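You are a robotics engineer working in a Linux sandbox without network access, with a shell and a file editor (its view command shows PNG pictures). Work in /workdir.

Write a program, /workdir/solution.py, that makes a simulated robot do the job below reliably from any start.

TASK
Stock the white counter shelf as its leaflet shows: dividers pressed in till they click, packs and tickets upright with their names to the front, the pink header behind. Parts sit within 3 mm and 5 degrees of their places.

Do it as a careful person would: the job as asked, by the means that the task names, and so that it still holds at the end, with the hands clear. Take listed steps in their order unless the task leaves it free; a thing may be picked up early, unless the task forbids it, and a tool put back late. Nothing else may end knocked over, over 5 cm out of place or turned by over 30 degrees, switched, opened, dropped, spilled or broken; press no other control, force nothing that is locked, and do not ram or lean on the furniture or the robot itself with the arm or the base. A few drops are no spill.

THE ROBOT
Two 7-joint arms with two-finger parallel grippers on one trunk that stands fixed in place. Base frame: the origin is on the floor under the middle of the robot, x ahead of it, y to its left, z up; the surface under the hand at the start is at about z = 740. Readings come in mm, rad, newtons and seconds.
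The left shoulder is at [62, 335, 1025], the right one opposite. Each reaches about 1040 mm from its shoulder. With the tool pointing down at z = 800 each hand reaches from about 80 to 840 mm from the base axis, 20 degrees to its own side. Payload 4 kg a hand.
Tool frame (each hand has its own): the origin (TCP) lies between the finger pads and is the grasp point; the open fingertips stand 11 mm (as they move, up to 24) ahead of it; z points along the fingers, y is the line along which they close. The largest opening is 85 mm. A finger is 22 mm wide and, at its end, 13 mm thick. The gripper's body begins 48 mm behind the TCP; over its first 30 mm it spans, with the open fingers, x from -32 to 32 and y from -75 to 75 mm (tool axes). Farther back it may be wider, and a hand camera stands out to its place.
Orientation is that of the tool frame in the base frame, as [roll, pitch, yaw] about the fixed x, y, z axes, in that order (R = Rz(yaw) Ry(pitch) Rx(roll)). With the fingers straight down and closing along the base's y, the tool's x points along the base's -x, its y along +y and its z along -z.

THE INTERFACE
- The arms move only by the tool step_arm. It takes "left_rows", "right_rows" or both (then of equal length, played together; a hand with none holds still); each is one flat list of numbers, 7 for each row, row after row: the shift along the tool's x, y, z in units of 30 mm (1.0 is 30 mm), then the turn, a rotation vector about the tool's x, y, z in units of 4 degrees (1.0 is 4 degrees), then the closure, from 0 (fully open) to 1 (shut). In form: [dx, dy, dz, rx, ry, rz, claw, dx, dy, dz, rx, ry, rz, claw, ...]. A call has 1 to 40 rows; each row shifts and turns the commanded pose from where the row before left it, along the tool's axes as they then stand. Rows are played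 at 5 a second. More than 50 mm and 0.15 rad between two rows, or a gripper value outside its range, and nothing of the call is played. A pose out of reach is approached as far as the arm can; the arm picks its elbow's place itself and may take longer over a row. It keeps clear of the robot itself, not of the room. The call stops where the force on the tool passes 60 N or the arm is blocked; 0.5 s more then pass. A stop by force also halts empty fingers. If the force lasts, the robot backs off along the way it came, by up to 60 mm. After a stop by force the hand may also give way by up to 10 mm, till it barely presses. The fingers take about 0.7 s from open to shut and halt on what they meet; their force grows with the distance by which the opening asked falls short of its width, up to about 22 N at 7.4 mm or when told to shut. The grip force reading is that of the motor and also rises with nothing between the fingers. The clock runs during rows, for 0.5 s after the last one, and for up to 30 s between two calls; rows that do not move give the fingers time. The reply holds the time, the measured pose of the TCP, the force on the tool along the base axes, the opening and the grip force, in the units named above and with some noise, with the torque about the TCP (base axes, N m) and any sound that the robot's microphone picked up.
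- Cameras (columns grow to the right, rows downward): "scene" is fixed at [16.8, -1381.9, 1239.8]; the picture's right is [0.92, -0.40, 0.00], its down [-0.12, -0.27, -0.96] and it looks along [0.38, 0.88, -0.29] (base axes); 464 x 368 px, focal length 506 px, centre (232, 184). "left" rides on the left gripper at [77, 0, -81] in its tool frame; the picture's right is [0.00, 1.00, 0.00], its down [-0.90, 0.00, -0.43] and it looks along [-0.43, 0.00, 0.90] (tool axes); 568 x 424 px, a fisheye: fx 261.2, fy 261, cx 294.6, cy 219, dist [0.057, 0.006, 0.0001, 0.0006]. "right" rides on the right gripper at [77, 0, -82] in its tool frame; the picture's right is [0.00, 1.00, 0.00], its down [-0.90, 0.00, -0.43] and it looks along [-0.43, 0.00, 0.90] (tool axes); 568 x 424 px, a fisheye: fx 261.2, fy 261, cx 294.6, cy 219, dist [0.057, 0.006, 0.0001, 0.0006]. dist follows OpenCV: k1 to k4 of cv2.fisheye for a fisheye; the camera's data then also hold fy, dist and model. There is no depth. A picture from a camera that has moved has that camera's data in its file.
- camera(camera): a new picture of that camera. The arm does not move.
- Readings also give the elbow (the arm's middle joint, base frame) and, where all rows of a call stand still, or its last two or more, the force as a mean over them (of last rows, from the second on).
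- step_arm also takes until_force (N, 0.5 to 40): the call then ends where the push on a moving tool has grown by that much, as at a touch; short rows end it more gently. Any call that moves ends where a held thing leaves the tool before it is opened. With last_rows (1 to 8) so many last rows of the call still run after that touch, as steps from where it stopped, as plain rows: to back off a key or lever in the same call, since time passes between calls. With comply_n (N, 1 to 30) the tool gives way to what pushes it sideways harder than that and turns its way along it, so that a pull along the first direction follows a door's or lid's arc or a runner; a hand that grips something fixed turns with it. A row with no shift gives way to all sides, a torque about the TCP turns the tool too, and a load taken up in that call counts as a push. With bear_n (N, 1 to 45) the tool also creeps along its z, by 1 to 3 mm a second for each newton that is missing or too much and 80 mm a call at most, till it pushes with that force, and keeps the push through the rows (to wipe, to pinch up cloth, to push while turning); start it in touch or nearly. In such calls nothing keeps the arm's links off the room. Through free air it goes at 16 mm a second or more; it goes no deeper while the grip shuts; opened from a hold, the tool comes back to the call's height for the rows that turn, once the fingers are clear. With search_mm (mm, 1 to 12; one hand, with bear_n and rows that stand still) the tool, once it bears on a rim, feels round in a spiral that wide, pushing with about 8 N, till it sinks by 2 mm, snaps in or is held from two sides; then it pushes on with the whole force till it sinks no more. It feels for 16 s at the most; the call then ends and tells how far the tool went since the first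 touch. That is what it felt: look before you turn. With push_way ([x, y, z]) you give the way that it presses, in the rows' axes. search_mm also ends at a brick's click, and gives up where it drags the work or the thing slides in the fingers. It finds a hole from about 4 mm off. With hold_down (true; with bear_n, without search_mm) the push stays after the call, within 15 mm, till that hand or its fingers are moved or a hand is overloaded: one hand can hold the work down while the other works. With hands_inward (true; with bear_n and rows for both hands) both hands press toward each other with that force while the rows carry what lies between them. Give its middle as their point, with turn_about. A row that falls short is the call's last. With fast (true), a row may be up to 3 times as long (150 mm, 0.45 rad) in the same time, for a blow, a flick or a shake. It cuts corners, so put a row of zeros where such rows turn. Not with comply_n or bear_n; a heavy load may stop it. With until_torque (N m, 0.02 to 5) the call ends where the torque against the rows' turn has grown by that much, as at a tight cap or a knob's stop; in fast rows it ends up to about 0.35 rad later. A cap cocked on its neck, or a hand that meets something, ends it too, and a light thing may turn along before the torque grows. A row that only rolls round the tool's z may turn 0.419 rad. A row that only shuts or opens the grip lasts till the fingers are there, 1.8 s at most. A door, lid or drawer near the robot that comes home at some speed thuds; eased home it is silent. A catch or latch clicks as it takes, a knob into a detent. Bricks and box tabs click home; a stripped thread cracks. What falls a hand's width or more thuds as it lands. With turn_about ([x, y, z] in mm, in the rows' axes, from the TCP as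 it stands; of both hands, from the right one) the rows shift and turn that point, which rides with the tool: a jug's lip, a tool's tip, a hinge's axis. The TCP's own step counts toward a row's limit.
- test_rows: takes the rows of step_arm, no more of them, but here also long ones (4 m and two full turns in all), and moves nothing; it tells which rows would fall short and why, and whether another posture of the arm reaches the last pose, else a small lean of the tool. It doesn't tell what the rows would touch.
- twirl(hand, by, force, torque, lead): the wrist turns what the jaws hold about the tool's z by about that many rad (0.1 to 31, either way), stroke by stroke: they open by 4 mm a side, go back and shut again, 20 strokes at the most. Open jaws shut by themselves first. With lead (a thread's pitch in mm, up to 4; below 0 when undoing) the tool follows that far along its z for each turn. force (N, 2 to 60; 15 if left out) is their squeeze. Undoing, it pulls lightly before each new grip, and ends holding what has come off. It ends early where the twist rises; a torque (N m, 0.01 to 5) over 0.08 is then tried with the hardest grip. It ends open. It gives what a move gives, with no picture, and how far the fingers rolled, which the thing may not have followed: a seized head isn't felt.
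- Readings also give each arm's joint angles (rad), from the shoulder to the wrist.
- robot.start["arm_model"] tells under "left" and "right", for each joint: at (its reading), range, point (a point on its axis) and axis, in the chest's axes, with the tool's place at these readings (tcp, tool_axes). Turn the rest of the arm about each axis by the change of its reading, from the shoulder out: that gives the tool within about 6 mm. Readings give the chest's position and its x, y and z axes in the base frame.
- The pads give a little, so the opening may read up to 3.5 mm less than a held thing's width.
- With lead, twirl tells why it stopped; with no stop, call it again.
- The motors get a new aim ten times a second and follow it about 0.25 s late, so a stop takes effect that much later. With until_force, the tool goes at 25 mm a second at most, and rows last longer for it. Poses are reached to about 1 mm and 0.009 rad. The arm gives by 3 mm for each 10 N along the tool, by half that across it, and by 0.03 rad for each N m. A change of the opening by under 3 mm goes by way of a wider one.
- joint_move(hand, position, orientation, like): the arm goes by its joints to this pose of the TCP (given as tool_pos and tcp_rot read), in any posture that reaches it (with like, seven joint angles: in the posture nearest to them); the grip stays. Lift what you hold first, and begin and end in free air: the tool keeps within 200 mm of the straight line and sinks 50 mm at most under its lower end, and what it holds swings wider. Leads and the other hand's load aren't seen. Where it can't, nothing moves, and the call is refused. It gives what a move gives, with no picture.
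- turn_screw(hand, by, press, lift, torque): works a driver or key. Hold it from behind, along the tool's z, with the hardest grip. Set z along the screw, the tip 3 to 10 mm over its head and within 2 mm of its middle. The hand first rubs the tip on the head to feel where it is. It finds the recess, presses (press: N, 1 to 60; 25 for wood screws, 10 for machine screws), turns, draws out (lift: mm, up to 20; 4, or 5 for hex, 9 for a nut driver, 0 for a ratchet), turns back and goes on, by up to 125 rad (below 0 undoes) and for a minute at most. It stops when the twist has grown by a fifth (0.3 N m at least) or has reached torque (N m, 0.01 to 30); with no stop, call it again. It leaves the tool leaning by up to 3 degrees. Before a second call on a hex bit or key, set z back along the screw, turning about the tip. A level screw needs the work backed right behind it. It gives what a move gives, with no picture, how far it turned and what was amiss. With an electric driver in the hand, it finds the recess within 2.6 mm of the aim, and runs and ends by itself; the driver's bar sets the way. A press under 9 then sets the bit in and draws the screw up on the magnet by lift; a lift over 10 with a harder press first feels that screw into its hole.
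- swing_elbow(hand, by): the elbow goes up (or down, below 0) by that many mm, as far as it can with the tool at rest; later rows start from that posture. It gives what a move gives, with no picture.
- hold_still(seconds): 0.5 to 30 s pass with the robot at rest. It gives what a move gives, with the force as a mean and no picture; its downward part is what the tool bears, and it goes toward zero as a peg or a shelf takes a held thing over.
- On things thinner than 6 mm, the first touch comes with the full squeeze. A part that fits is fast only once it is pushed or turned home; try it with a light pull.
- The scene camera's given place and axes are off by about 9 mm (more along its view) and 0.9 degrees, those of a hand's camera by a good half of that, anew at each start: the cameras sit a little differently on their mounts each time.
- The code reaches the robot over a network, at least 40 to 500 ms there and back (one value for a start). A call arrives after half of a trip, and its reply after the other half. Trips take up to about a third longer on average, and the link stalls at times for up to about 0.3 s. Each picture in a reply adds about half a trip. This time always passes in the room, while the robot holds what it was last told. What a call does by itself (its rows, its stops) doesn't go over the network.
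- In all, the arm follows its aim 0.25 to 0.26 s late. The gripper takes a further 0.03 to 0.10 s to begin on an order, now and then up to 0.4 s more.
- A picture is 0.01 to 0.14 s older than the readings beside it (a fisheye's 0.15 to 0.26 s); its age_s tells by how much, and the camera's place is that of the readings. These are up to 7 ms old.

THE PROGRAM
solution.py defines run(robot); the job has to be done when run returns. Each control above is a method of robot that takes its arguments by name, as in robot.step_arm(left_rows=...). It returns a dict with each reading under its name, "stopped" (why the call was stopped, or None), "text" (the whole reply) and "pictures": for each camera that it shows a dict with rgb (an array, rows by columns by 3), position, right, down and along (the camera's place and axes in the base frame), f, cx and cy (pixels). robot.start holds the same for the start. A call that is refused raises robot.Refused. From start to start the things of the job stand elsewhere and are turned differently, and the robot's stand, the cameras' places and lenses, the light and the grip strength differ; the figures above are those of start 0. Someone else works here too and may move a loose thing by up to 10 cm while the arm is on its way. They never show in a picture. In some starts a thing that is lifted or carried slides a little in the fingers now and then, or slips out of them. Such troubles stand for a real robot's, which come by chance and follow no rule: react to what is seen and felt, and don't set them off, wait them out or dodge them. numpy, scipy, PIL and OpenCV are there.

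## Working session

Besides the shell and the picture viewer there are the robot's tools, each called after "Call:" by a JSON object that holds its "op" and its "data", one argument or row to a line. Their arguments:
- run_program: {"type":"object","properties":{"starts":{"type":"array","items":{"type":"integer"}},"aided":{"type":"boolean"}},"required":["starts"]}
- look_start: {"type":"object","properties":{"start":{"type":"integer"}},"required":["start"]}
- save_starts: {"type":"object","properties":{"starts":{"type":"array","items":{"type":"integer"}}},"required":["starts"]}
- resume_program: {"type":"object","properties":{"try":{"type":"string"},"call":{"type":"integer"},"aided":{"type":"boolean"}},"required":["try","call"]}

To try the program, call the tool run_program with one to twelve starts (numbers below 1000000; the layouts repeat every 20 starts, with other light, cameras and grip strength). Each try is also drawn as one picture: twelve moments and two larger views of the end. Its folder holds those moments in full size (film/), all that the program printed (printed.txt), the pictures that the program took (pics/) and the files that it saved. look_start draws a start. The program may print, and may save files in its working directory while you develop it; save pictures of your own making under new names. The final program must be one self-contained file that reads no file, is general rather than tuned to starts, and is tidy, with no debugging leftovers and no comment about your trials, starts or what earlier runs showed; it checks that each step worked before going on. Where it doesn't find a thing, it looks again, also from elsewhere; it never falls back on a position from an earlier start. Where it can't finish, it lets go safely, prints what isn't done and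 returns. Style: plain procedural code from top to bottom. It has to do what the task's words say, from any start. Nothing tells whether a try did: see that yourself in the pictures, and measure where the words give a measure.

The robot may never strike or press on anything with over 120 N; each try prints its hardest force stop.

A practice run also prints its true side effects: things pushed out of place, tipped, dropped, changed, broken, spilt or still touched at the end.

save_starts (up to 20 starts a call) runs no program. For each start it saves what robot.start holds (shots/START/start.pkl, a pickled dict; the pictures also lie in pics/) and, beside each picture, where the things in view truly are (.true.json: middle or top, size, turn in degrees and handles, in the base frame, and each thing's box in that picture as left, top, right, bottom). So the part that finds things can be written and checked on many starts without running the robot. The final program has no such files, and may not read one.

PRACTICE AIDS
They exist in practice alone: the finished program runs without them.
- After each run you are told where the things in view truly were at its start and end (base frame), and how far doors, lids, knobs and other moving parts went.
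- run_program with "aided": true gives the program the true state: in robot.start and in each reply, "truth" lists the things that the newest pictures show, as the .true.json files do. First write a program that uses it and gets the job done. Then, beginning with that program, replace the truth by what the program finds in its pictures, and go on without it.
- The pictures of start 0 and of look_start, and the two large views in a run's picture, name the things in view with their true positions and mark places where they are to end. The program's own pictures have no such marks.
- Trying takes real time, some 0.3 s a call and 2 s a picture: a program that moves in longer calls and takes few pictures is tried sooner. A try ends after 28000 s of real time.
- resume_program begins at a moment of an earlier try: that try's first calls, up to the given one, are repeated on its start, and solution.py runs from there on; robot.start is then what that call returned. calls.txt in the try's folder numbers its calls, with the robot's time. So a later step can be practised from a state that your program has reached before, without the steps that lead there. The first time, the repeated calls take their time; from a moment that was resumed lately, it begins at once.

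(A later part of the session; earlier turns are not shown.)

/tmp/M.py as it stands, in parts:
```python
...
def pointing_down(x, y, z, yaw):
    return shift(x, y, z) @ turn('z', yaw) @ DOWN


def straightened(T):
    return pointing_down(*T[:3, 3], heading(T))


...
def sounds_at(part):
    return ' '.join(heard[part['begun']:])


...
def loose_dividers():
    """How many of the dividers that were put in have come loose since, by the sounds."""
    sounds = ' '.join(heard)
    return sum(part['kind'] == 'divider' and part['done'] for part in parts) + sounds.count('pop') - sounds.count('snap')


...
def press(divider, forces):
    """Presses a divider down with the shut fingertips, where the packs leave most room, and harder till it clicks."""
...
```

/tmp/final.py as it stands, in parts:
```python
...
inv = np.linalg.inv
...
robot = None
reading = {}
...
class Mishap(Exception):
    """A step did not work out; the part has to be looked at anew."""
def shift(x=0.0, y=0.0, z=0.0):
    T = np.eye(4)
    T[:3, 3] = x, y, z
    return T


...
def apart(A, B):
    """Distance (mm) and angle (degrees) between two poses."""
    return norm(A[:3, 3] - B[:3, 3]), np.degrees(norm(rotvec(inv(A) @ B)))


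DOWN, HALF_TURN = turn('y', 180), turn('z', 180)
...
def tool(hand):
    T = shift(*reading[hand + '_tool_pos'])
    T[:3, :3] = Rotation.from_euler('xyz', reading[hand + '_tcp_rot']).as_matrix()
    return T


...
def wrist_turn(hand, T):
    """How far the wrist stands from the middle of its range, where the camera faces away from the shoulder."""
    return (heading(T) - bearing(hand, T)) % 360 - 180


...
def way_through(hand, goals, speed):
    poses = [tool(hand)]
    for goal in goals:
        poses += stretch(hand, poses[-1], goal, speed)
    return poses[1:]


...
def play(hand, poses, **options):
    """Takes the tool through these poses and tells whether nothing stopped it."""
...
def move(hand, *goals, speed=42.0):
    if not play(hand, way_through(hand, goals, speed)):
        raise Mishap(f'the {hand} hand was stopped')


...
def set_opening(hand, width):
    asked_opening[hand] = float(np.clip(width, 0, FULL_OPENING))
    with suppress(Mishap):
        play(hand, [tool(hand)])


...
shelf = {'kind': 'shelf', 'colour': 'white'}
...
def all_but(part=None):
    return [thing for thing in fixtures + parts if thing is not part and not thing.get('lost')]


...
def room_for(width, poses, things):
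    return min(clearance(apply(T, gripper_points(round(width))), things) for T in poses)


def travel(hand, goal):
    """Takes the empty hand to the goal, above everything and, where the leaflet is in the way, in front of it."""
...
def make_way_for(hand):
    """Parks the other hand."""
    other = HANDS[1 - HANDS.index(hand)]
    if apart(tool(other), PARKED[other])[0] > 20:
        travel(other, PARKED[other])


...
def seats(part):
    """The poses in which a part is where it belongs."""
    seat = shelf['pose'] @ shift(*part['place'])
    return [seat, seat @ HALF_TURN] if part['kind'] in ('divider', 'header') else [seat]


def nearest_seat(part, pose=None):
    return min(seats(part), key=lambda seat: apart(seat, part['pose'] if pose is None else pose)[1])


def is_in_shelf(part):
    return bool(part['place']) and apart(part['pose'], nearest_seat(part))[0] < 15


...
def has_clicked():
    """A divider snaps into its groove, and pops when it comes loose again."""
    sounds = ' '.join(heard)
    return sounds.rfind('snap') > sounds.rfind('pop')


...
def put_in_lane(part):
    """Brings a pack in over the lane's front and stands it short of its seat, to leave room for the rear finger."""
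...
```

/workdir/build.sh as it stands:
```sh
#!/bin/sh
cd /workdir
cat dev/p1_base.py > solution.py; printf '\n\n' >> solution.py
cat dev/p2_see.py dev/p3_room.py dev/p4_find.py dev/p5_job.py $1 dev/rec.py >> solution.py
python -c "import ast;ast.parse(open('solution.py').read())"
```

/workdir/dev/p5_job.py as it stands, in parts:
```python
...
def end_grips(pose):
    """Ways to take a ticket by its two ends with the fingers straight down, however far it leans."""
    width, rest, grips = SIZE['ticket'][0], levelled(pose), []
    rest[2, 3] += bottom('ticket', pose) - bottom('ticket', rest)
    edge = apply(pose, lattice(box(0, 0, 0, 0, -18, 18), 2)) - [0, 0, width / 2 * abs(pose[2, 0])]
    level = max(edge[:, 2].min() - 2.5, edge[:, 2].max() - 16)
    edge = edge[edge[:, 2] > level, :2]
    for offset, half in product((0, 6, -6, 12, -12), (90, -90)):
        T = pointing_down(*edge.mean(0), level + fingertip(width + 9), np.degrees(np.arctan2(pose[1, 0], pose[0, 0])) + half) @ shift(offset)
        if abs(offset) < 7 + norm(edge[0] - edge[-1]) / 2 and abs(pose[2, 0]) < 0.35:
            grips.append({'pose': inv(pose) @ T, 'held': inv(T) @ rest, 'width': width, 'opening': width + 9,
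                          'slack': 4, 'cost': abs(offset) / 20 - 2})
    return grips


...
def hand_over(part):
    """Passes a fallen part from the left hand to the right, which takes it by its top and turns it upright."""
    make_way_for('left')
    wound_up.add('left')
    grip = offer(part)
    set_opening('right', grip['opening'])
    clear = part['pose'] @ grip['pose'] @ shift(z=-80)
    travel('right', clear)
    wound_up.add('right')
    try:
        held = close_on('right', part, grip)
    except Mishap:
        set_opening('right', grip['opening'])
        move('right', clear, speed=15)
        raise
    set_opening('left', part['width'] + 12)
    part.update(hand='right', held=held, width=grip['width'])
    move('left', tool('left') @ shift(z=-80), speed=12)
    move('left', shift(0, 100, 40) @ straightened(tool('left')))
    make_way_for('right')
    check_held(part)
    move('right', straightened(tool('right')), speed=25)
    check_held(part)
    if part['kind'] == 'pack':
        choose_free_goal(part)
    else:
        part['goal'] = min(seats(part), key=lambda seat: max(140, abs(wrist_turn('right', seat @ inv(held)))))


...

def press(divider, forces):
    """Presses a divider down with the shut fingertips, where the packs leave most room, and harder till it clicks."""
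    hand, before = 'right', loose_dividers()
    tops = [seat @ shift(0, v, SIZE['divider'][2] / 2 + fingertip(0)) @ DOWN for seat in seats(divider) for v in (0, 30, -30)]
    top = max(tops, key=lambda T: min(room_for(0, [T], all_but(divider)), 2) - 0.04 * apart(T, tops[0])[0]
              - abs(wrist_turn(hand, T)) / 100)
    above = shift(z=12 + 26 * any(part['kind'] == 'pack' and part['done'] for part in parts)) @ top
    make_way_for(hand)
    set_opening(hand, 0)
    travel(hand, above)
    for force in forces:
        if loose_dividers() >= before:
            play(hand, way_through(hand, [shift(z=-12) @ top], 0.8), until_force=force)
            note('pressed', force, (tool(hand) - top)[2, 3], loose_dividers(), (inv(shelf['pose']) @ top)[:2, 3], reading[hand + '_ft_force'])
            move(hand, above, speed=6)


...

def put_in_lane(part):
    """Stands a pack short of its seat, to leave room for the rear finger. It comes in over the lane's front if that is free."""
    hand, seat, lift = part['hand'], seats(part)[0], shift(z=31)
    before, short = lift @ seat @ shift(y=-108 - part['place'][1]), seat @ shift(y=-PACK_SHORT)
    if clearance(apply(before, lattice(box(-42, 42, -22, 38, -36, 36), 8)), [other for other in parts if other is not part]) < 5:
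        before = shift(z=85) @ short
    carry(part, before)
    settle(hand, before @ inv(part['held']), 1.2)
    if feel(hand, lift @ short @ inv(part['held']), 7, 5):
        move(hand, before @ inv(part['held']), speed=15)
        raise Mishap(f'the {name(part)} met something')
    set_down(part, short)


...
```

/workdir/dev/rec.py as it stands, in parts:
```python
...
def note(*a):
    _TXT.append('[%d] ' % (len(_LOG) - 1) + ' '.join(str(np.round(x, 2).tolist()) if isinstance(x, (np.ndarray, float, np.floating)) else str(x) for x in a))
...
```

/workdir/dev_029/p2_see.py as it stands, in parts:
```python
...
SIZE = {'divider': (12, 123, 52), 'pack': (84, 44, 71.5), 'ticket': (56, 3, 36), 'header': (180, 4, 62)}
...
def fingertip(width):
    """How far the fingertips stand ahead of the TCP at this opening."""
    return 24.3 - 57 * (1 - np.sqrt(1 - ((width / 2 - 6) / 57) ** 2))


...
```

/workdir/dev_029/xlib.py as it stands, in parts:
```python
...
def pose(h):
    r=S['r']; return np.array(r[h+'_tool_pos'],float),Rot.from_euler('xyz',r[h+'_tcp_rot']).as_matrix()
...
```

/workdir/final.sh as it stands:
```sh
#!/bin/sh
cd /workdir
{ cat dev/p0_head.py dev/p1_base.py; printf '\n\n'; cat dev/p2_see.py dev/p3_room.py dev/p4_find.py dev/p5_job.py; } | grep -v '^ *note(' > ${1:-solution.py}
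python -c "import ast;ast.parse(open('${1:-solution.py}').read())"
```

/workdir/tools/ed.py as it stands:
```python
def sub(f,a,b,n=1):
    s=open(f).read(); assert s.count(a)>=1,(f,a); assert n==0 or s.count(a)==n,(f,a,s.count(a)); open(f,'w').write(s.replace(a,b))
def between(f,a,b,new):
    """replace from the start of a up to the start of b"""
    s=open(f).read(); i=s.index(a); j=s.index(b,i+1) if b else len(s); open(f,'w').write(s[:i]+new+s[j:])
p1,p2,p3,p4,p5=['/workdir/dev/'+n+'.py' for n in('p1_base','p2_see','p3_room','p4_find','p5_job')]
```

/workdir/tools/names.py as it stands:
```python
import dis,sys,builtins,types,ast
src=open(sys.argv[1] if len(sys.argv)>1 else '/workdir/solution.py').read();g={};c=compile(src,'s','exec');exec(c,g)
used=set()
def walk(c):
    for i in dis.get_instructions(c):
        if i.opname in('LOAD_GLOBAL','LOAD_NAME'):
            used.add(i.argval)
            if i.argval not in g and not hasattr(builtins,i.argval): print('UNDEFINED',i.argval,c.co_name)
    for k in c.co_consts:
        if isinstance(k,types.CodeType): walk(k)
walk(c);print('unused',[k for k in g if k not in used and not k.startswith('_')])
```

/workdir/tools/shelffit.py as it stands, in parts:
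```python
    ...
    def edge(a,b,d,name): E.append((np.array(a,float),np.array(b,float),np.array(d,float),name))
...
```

```bash
cd /workdir/tools && python - <<'E'
from ed import *
between(p5,"def press(divider, forces):","def put_in_lane(part):",'''def press(divider, force):
    """Presses a divider down with the shut fingertips, where the packs leave most room."""
    hand = 'right'
    tops = [seat @ shift(0, v, SIZE['divider'][2] / 2 + fingertip(0)) @ DOWN for seat in seats(divider) for v in (0, 30, -30)]
    top = max(tops, key=lambda T: min(room_for(0, [T], all_but(divider)), 2) - 0.04 * apart(T, tops[0])[0]
              - abs(wrist_turn(hand, T)) / 100)
    above = shift(z=12 + 26 * any(part['kind'] == 'pack' and is_in_shelf(part) for part in parts)) @ top
    make_way_for(hand)
    set_opening(hand, 0)
    travel(hand, above)
    play(hand, way_through(hand, [shift(z=-12) @ top], 0.8), until_force=force)
    note('pressed', force, (tool(hand) - top)[2, 3], loose_dividers(), (inv(shelf['pose']) @ top)[:2, 3], reading[hand + '_ft_force'])
    move(hand, above, speed=6)


def press_home(part):
    part['pressed'] = True
    for force in (4, 7, 10, 14):
        press(part, force)
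        if has_clicked(part):
            return part.update(pose=nearest_seat(part))
    raise Mishap('the divider has not clicked')


def press_again(part):
    """Work on a part may knock a divider loose; the dividers are then pressed, the nearest first, till it has clicked."""
    dividers = [other for other in parts if other['kind'] == 'divider' and other['done'] and other is not part]
    dividers.sort(key=lambda other: apart(other['pose'], part['pose'])[0])
    for force, divider in product((4, 4, 7, 4), dividers):
        if 'pop' in sounds_at(part) and loose_dividers() > 0:
            with suppress(Mishap, robot.Refused):
                press(divider, force)


''')
sub(p5,"move('right', straightened(tool('right')), speed=25)","move('right', shift(z=30) @ straightened(tool('right')), speed=25)")
E
cd /workdir && ./final.sh /tmp/final.py && awk 'length>130 {print FILENAME": "FNR": "length}' /tmp/final.py; wc /tmp/final.py; sed -n 110,520p dev/p2_see.py
```

```text
/tmp/final.py: 701: 132
/tmp/final.py: 727: 137
/tmp/final.py: 778: 134
/tmp/final.py: 1125: 135
/tmp/final.py: 1225: 131
/tmp/final.py: 1234: 133
/tmp/final.py: 1286: 132
/tmp/final.py: 1293: 134
/tmp/final.py: 1298: 131
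/tmp/final.py: 1327: 141
/tmp/final.py: 1487: 131
/tmp/final.py: 1537: 131
/tmp/final.py: 1602: 134
 1991 12722 95495 /tmp/final.py

def look(hand):
    picture = robot.camera(camera=hand)['pictures'][hand]
    pose = shift(*picture['position'])
    pose[:3, :3] = Rotation.from_matrix(np.c_[picture['right'], picture['down'], picture['along']]).as_matrix()
    tone = tones(picture)
    view = {'hand': hand, 'pose': pose, 'picture': picture, 'tones': tone, 'tool': tool(hand), 'opening': opening(hand)}
    if hand not in wood_tone:
        wood_tone[hand] = np.median(tone[(abs(tone[..., :2] - [0.28, 0.42]) < [0.2, 0.24]).all(2)], 0)
    odds = {}
    for colour, middle, spread in SHADES:
        distance = (((tone - np.float32(wood_tone[hand] + middle)) / np.float32(spread)) ** 2).sum(2)
        odds[colour] = odds.get(colour, 0) + (1 + distance / 6) ** -5
    total = sum(odds.values())
    view['shares'] = {colour: (255 * odd / total).astype(np.uint8) for colour, odd in odds.items()}
    return view


def share(view, colours):
    """For each pixel, how likely it is to be of one of these colours."""
    return sum(view['shares'][colour].astype(np.float32) for colour in set(colours)) / 255


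def eye(view):
    return view['pose'] @ mount[view['hand']]


def project(view, points, camera=None):
    picture = view['picture']
    p = apply(inv(eye(view) if camera is None else camera), points)
    r = np.hypot(p[..., 0], p[..., 1]) + 1e-9
    angle = np.arctan2(r, p[..., 2])
    scale = angle * np.polyval([*picture['dist'][::-1], 1], angle ** 2) / r
    return p[..., :2] * scale[..., None] * [picture['f'], picture['fy']] + [picture['cx'] - 0.5, picture['cy'] - 0.5]


def sample(image, pixels, mode=cv2.INTER_LINEAR):
    return cv2.remap(image, pixels.astype(np.float32), None, mode)


def crosses(points, origins, boxes):
    """Which of the segments from the points to the origins pass through a box."""
    way = origins - points + 1e-9
    hit = np.zeros(way.shape[:-1], bool)
    for low, high in boxes:
        a, b = (low - points) / way, (high - points) / way
        enter, leave = np.minimum(a, b).max(-1), np.maximum(a, b).min(-1)
        hit |= (leave > np.maximum(enter, 0)) & (enter < 1)
    return hit


def hidden(points, origin, pose, boxes, margin):
    return crosses(apply(inv(pose), points), apply(inv(pose), origin), [grown(b, margin) for b in boxes])


def cover(mask, view, pose, boxes):
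    """Clears the pixels of the mask in which these boxes appear."""
    for b in boxes:
        pixels = project(view, apply(pose, frame_of(b, 25)))
        cv2.fillConvexPoly(mask, cv2.convexHull(np.round(pixels).astype(np.int32)), 0)


def clear_pixels(view):
    """A mask of the pixels that show neither the gripper nor the dark rim of the lens."""
    if 'clear' not in view:
        picture = view['picture']
        mask = np.zeros(picture['rgb'].shape[:2], np.uint8)
        cv2.circle(mask, (round(picture['cx']), round(picture['cy'])), round(1.12 * picture['f']), 1, -1)
        cover(mask, view, view['tool'], gripper_boxes(view['opening']))
        view['clear'] = cv2.erode(mask, np.ones((5, 5), np.uint8), borderValue=0)
    return view['clear']


# Fitting shapes to the edges in pictures.

def along_ring(ring, step):
    """Points along a closed chain of corners, each with the chain's direction there."""
    ways = np.roll(ring, -1, 0) - ring
    lengths = norm(ways, axis=1) + 1e-9
    ends = np.cumsum(lengths)
    s = np.arange(step / 2, ends[-1], step)
    k = np.searchsorted(ends, s)
    ways = ways[k] / lengths[k, None]
    return ring[k] + (s - ends[k] + lengths[k])[:, None] * ways, ways


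def outline(kind, origin, step):
    """Points on a shape's outline as seen from the origin, with the shape to their left."""
    found = []
    for i, piece in enumerate(PIECES[kind]):
        rays = piece - origin
        ahead = (rays / norm(rays, axis=1, keepdims=True)).mean(0)
        first = np.cross(ahead, np.eye(3)[abs(ahead).argmin()])
        flat = rays @ np.c_[first, np.cross(ahead, first)] / (rays @ ahead).clip(1e-3)[:, None]
        hull = cv2.convexHull(flat.astype(np.float32), clockwise=True, returnPoints=False)[:, 0]
        points, ways = along_ring(piece[hull], step)
        outward = np.cross(points - origin, ways)
        beside = points + 0.7 * outward / (norm(outward, axis=1, keepdims=True) + 1e-9)
        free = ~crosses(origin + 9 * (beside - origin), origin, BOXES[kind][:i] + BOXES[kind][i + 1:])
        found.append((points[free], ways[free]))
    return tuple(np.concatenate(a) for a in zip(*found))


def shelf_rims(origin):
    """Points on those upper edges of the shelf that show from the origin, with the top face to their left."""
    rims = [along_ring(corners(b)[[3, 7, 5, 1]], 5) for b in SHELF_SLOTS]
    for b in SHELF_WALLS:
        points, ways = along_ring(corners(b)[[1, 5, 7, 3]], 5)
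        beside = points + np.cross(ways, [0, 0, 1]) - [0, 0, 0.5]
        free = ~crosses(beside, beside + 0.01, SHELF_BOXES)
        rims.append((points[free], ways[free]))
    points, ways = (np.concatenate(a) for a in zip(*rims))
    shown = ~crosses(points, origin, [grown(b, -0.25) for b in SHELF_BOXES])
    return points[shown], ways[shown]


def find_edges(view, image, pose, points, ways, reach):
    """Looks across each predicted edge point for the picture's edge; in a one-channel image, for a rising one.

    Gives the points for which one was found, their edge pixels, the directions across them, and how
    many points were in view."""
    pixels = project(view, apply(pose, points))
    along = project(view, apply(pose, points + ways)) - pixels
    along /= norm(along, axis=1, keepdims=True) + 1e-9
    across = along[:, ::-1] * [1, -1]
    steps = np.arange(-4 * reach - 2, 4 * reach + 3) / 4
    lines = pixels[:, None] + steps[:, None] * across[:, None]
    if not len(lines):
        return points, pixels, across, 0
    values = sum(sample(image, lines + k * along[:, None], cv2.INTER_CUBIC) for k in (-1, 0, 1)) / 3
    change = values[:, 4:] - values[:, :-4]
    strength = change if image.ndim == 2 else norm(change, axis=2) / np.sqrt(3)
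    k = strength[:, 1:-1].argmax(1) + 1
    before, peak, after = (strength[np.arange(len(k)), k + i] for i in (-1, 0, 1))
    offset = steps[k + 2] + 0.125 * (before - after) / (before - 2 * peak + after - 1e-9)
    seen = sample(clear_pixels(view), lines, cv2.INTER_NEAREST).all(1)
    found = seen & (peak > 4) & (peak > before) & (peak >= after)
    return points[found], (pixels + offset[:, None] * across)[found], across[found], seen.sum()


def solve(errors, start, give, scale):
    """Robust least squares; give tells how far each unknown may be expected to lie from zero."""
    x, free = np.array(start, float), np.flatnonzero(give)
    prior = (0.7 / np.asarray(give, float)[free]) ** 2
    for _ in range(4):
        e = errors(x)
        J = np.array([(errors(x + 1e-5 * d) - e) / 1e-5 for d in np.eye(len(x))[free]]).T
        weighted = J.T / (1 + (e / scale) ** 2)
        x[free] -= np.linalg.solve(weighted @ J + np.diag(prior), weighted @ e + prior * x[free])
    return x, errors(x)


def edge_errors(matches, pose, mounted=None):
    return np.concatenate([((project(view, apply(pose, points), mounted if mounted is None else view['pose'] @ mounted) - pixels)
                            * across).sum(1) for view, points, pixels, across, _ in matches])


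def in_the_way(view, points, others):
    """Which of the points lie behind one of the other things, or next to its outline."""
    origin = eye(view)[:3, 3]
    blocked = np.zeros(len(points), bool)
    for other in others:
        if norm(other['pose'][:2, 3] - points[:, :2], axis=1).min(initial=1e9) < 320:
            blocked |= hidden(points + 2 * unit(origin - points), origin, other['pose'], BOXES[other['kind']], 1.0)
    return blocked


def fit_shelf(views, guess, others=(), calibrate=False, doubt=30.0):
    """Fits the shelf's pose, known to within doubt, to one hand's views; with calibrate, also how that camera sits.

    The outline against the wood gives the rough fit, the rims the fine one."""
    hand, x = views[0]['hand'], np.zeros(12)
    mounted = mount[hand]
    give = np.r_[np.multiply([1, 1, 0, 0, 0, 0.004], doubt), np.multiply([3, 3, 5, 0.007, 0.007, 0.007], calibrate)]
    for reach in (20, 10, 5) * (calibrate or doubt > 5) + (3, 3, 2, 1.5):
        pose, matches = guess @ twist(x), []
        for view in views:
            origin = apply(inv(pose), eye(view)[:3, 3])
            if reach > 3:
                points, ways = outline('shelf', origin, 4)
                image = -20 * share(view, ['wood'])
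            else:
                points, ways = shelf_rims(origin)
                image = view['picture']['rgb'][..., 2].astype(np.float32)
            shown = ~in_the_way(view, apply(pose, points), others)
            matches.append((view, *find_edges(view, image, pose, points[shown], ways[shown], reach)))
        if sum(len(match[1]) for match in matches) < 30:
            return guess, 0.0
        x, e = solve(lambda x: edge_errors(matches, guess @ twist(x), mounted @ twist(x[6:])), x, give, 0.25 * reach)
        mount[hand] = mounted @ twist(x[6:])
        for view in views * calibrate:
            view.pop('clear', None)
    return guess @ twist(x), (abs(e) < 1).sum() / sum(match[-1] for match in matches)


def colours_of(part):
    """The colours that a part's body may show in the light or in the shade, its own first; a ticket's back is grey."""
    own = list(LANES) if part['colour'] == 'mixed' else [part['colour']]
    own += ['ochre'] * ('yellow' in own)
    return own + [grey for grey in GREYS if part['kind'] in ('divider', 'ticket') and grey not in own]


def likeness(view, colours):
    """As share; but in front of the shelf, white tells nothing of a part whose own colour is another."""
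    beside = np.ones(view['picture']['rgb'].shape[:2], np.uint8)
    if 'white' in colours[1:]:
        cover(beside, view, shelf['pose'], SHELF_BOXES)
    return share(view, colours) - share(view, ['white']) * (1 - beside)


def crease(kind, origin):
    """Points on the edge where a card's face meets its top; it lies close to the outline and is easily taken for it."""
    half = np.divide(SIZE[kind], 2)
    edge = lattice(box(-1, 1, 1, 1, 1, 1) * half * [1, np.sign(origin[1]), 1], 2.5)
    shown = np.full(len(edge), origin[2] > half[2] and abs(origin[1]) > 0.2 * norm(origin))
    return edge[shown], np.tile([1.0, 0, 0], (shown.sum(), 1))


def fit_part(part, views, guess, give, others=(), within=12, about=None):
    """Fits a part's outline to the views, from within so many pixels: first to its colour, then to edges of any kind.

    Give is its freedom along and about the base's axes, or those of about. Gives the pose and the share of
    the outline that lies on an edge."""
    about = shift(*guess[:3, 3]) if about is None else about
    x, rest = np.zeros(6), inv(about) @ guess
    stripe = [STRIPES[part['colour']]] if part['kind'] == 'pack' else []
    for reach in [reach for reach in (12, 7, 4.5, 4, 3, 2, 1.5) if reach <= within]:
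        pose, matches = about @ twist(x) @ rest, []
        for view in views:
            origin = apply(inv(pose), eye(view)[:3, 3])
            contours = [(*outline(part['kind'], origin, 2.5), colours_of(part) + stripe)]
            if stripe and unit(origin - STRIPE[0])[2] > 0.4:
                contours.append((*along_ring(STRIPE, 1.5), stripe))
            if within <= 2:
                contours.append((*crease(part['kind'], origin), None))
            for points, ways, colours in contours:
                shown = ~in_the_way(view, apply(pose, points), others)
                image = 20 * likeness(view, colours) if reach > 4 else view['picture']['rgb'].astype(np.float32)
                matches.append((view, *find_edges(view, image, pose, points[shown], ways[shown], reach)))
        if sum(len(match[1]) for match in matches) < 12:
            return guess, 0.0
        x, e = solve(lambda x: edge_errors(matches, about @ twist(x) @ rest), x, give, 0.3 * reach)
    return about @ twist(x) @ rest, (abs(e) < 1).sum() / sum(match[-1] for match in matches)


# Searching by colour. A pose scores by how much more of the colour lies inside its outline than around it.

def colour_maps(colours, views, others):
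    """For each view where these colours are, and which pixels count: not those of known things of such colour."""
    maps = []
    for view in views:
        counts = clear_pixels(view).copy()
        for other in others:
            if other['colour'] in (colours[:1] if other['kind'] == 'shelf' else colours + ['mixed']):
                cover(counts, view, other['pose'], [grown(b, 1.5) for b in BOXES[other['kind']]])
        maps.append((view, np.dstack([likeness(view, colours) * counts, counts])))
    return maps


def edge_maps(maps):
    """The same kind of maps, of how sharply the pictures change."""
    edges = []
    for view, image in maps:
        counts = cv2.erode(image[..., 1], np.ones((7, 7)))
        slope = gaussian_gradient_magnitude(view['tones'][..., 2], 1.1)
        edges.append((view, np.dstack([np.minimum(slope / 0.03, 1) * counts, counts])))
    return edges


def mean_colour(maps, poses, points, half=None):
    """The colour's mean at these points for each pose, and in how many views they show.

    With half, the points lie on the edges of a box of that half size, and only its outline counts."""
    placed, total = apply_each(poses, points), np.zeros((len(poses), 2))
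    for view, image in maps:
        values = sample(image, project(view, placed))
        if half is not None:
            origin = np.einsum('nij,ni->nj', poses[:, :3, :3], eye(view)[:3, 3] - poses[:, :3, 3])
            facing = np.isclose(abs(points), half) & (np.sign(points) * origin[:, None] > half)
            values *= (facing.sum(2) == 1)[..., None]
        total += values.mean(1)
    return total[:, 0] / (total[:, 1] + 1e-6), total[:, 1]


def contrast(maps, kind, poses):
    core = centred(*CORE[kind])
    step = max(CORE[kind]) / 4
    inside, shown = mean_colour(maps, poses, lattice(core * 0.88, step))
    around, _ = mean_colour(maps, poses, frame_of(grown(core, 5), step), core[1] + 5)
    return (inside - around) * np.minimum(1, shown / min(2.0, 0.7 * len(maps)))


def climb(scoring, pose, loose, spreads):
    """Moves a pose over the table while its score grows; if loose, also up and down and out of level. Gives score and pose."""
    for spread in spreads:
        for _ in range(3):
            steps = CHANCE.normal(size=(81, 6)) * spread * np.array([1, 1, loose, loose / 40, loose / 40, 1 / 40])
            steps[0] = 0
            tries = np.tile(pose, (len(steps), 1, 1))
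            tries[:, :3, 3] += steps[:, :3]
            tries[:, :3, :3] = Rotation.from_rotvec(steps[:, 3:]).as_matrix() @ pose[:3, :3]
            scores = scoring(tries)
            pose = tries[scores.argmax()]
            if scores.max() < scores[0] + 0.02:
                break
    return scores.max(), pose


def search(kind, maps, spots, rests, loose=False, count=4):
    """The best matching poses, with their scores, among these ways to rest on these spots."""
    seeds = []
    for height in {round(rest[2, 3], 1) for rest in rests}:
        centres = np.array([shift(x, y, z + height) for x, y, z in spots])
        colour, shown = mean_colour(maps, centres, corners(centred(2, 2, 2)))
        around, _ = mean_colour(maps, centres, frame_of(centred(1.4, 1.4, 0) * max(CORE[kind]), max(CORE[kind]) / 2))
        likely = np.argsort((around / 2 - colour) * np.minimum(1, shown / min(2.0, 0.7 * len(maps))))[:SEEDS // len(rests)]
        seeds += [centres[likely] @ shift(z=-height) @ rest for rest in rests if round(rest[2, 3], 1) == height]
    seeds = np.concatenate(seeds)
    scoring = partial(contrast, maps, kind)
    scores, found = scoring(seeds), []
    for _ in range(count):
        pose = seeds[scores.argmax()]
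        scores[(norm(seeds[:, :3, 3] - pose[:3, 3], axis=1) < 20) & (abs(seeds[:, :3, :3] * pose[:3, :3]).sum(1).min(1) > 0.8)] = -1
        lengthwise = np.array([shift(*np.eye(3)[np.argmax(CORE[kind])] * step) for step in range(-60, 61, 4)])
        slid = climb(scoring, pose, loose, (5, 3.5))[1] @ lengthwise
        found.append(climb(scoring, slid[scoring(slid).argmax()], loose, (2.5, 1.5, 1)))
    return sorted(found, key=lambda item: -item[0])


def stripe_scores(part, views, poses):
    """How much more of its stripe's colour a pack has on the stripe than beside it, in each of these similar poses."""
    above = [view for view in views if unit(apply(inv(poses[0]), eye(view)[:3, 3]) - STRIPE[0])[2] > 0.25]
    maps = colour_maps([STRIPES[part['colour']]], above, [])
    line = lattice(box(-30, 30, -14, -11.5, 35.3, 35.3), 2.5)
    return mean_colour(maps, poses, line)[0] - mean_colour(maps, poses @ shift(y=8), line)[0]


# Print. The upper part of a front face is sampled on a grid, given in fractions of the part's size.

FACE = np.dstack(np.broadcast_arrays(np.linspace(-0.43, 0.43, 49), -0.5, np.linspace(0.42, -0.14, 21)[:, None]))


def showing(part, pose, views):
    """The views that show a part's front in this pose, the best first."""
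    points, found = apply(pose, FACE[::4, ::6].reshape(-1, 3) * CORE[part['kind']]), []
    for view in views:
        origin = apply(inv(pose), eye(view)[:3, 3])
        clear = sample(clear_pixels(view), project(view, points[None]), cv2.INTER_NEAREST)[0] > 0
        if unit(origin)[1] < -0.2 and (clear & ~in_the_way(view, points, [other for other in parts if other is not part])).mean() > 0.85:
            found.append((origin[1] / norm(origin) ** 3, view))
    return [view for _, view in sorted(found, key=lambda item: item[0])]


def face_tones(kind, view, poses):
    points = apply_each(poses, FACE.reshape(-1, 3) * CORE[kind])
    return sample(view['tones'], project(view, points)).reshape(-1, *FACE.shape)


def lettering(tone):
    return gaussian_filter(tone[..., 2], 1.2, axes=(-2, -1)) - gaussian_filter(tone[..., 2], 6, axes=(-2, -1))


def print_match(part, pose, views, unseen=0.0):
    """How well the print that a part shows about this pose agrees with the print that it showed at first.

    A faint pattern counts for little. The header has the same print on its back."""
    sides = [pose, pose @ HALF_TURN][:1 + (part['kind'] == 'header')]
    seen = [lettering(face_tones(part['kind'], view, side[None])[0]) for side in sides for view in showing(part, side, views)]
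    known = lettering(part['face'])[2:-2, 2:-2]
    return max((cv2.matchTemplate(letters, known, cv2.TM_CCOEFF_NORMED).max() * min(1, 2 * letters.std() / known.std())
                for letters in seen), default=unseen)


def barcode_score(part, views, pose):
    """How clearly a label stands out from the wrapper low on a pack's back, where its barcode is; from 0 to 1."""
    back, scores = pose @ turn('x', 180), []
    for view in showing(part, back, views)[:2]:
        band = face_tones('pack', view, back[None])[0, 4:10].mean(0)
        scores.append(min(norm(band[13:36].mean(0) - beside.mean(0)) for beside in (band[2:7], band[42:47])))
    return min(1, 3 * np.mean(scores or 0))


def print_scores(part, views, poses):
    """As print_match, but at exactly these poses, and as the mean of views that all show the face."""
    seen = lettering(np.array([face_tones(part['kind'], view, poses) for view in views])).reshape(len(views), len(poses), -1)
    return (unit(seen) @ unit(lettering(part['face']).ravel())).mean(0)


def search_print(part, views, anchor):
    """The likeliest poses of a ticket that stands or leans near the anchor, found by its print in each view.

    One view tells the line of sight; along it, the ticket is put on each height that can bear it there."""
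    grid = np.dstack(np.broadcast_arrays(np.arange(-130, 131), 0, np.arange(65, -66, -1)[:, None]))
    hits, poses = [], []
    for view, angle, lean in product(views, range(-30, 31, 15), range(-75, 46, 15)):
        plane, origin = anchor @ turn('z', angle) @ turn('x', lean), eye(view)[:3, 3]
        if unit(apply(inv(plane), origin))[1] < -0.25:
            pixels = project(view, apply(plane, grid))
            scores = cv2.matchTemplate(lettering(sample(view['tones'], pixels)), lettering(part['face']), cv2.TM_CCOEFF_NORMED)
            coloured = cv2.blur(sample(view['shares'][part['colour']] * clear_pixels(view), pixels), FACE.shape[1::-1], anchor=(0, 0))
            _, score, _, (column, row) = cv2.minMaxLoc(scores * (coloured[:scores.shape[0], :scores.shape[1]] > 70))
            hits.append((score, origin, plane @ shift(*grid[row, column] - FACE[0, 0] * CORE['ticket'])))
    for (_, origin, pose), height in product(sorted(hits, key=lambda hit: -hit[0])[:3], (0, 10.5, 21)):
        sight = apply(pose, FACE.mean((0, 1)) * CORE['ticket']) - origin
        poses.append(shift(*sight * (TABLE + height - bottom('ticket', pose)) / sight[2]) @ pose)
    note('print hits', np.array(sorted([hit[0] for hit in hits])[::-1][:5]))
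    return poses
```

```bash
cd /workdir/tools && python - <<'E'
from ed import *
sub(p5,"""        T = pointing_down(*edge.mean(0), level + fingertip(width + 9), np.degrees(np.arctan2(pose[1, 0], pose[0, 0])) + half) @ shift(offset)
""","""        yaw = np.degrees(np.arctan2(pose[1, 0], pose[0, 0])) + half
        T = pointing_down(*edge.mean(0), level + fingertip(width + 9), yaw) @ shift(offset)
""")
E
cd /workdir && rm -rf dev_031 && cp -r dev dev_031 && ./final.sh && python tools/names.py && ./build.sh
```

```text
unused ['run']
```

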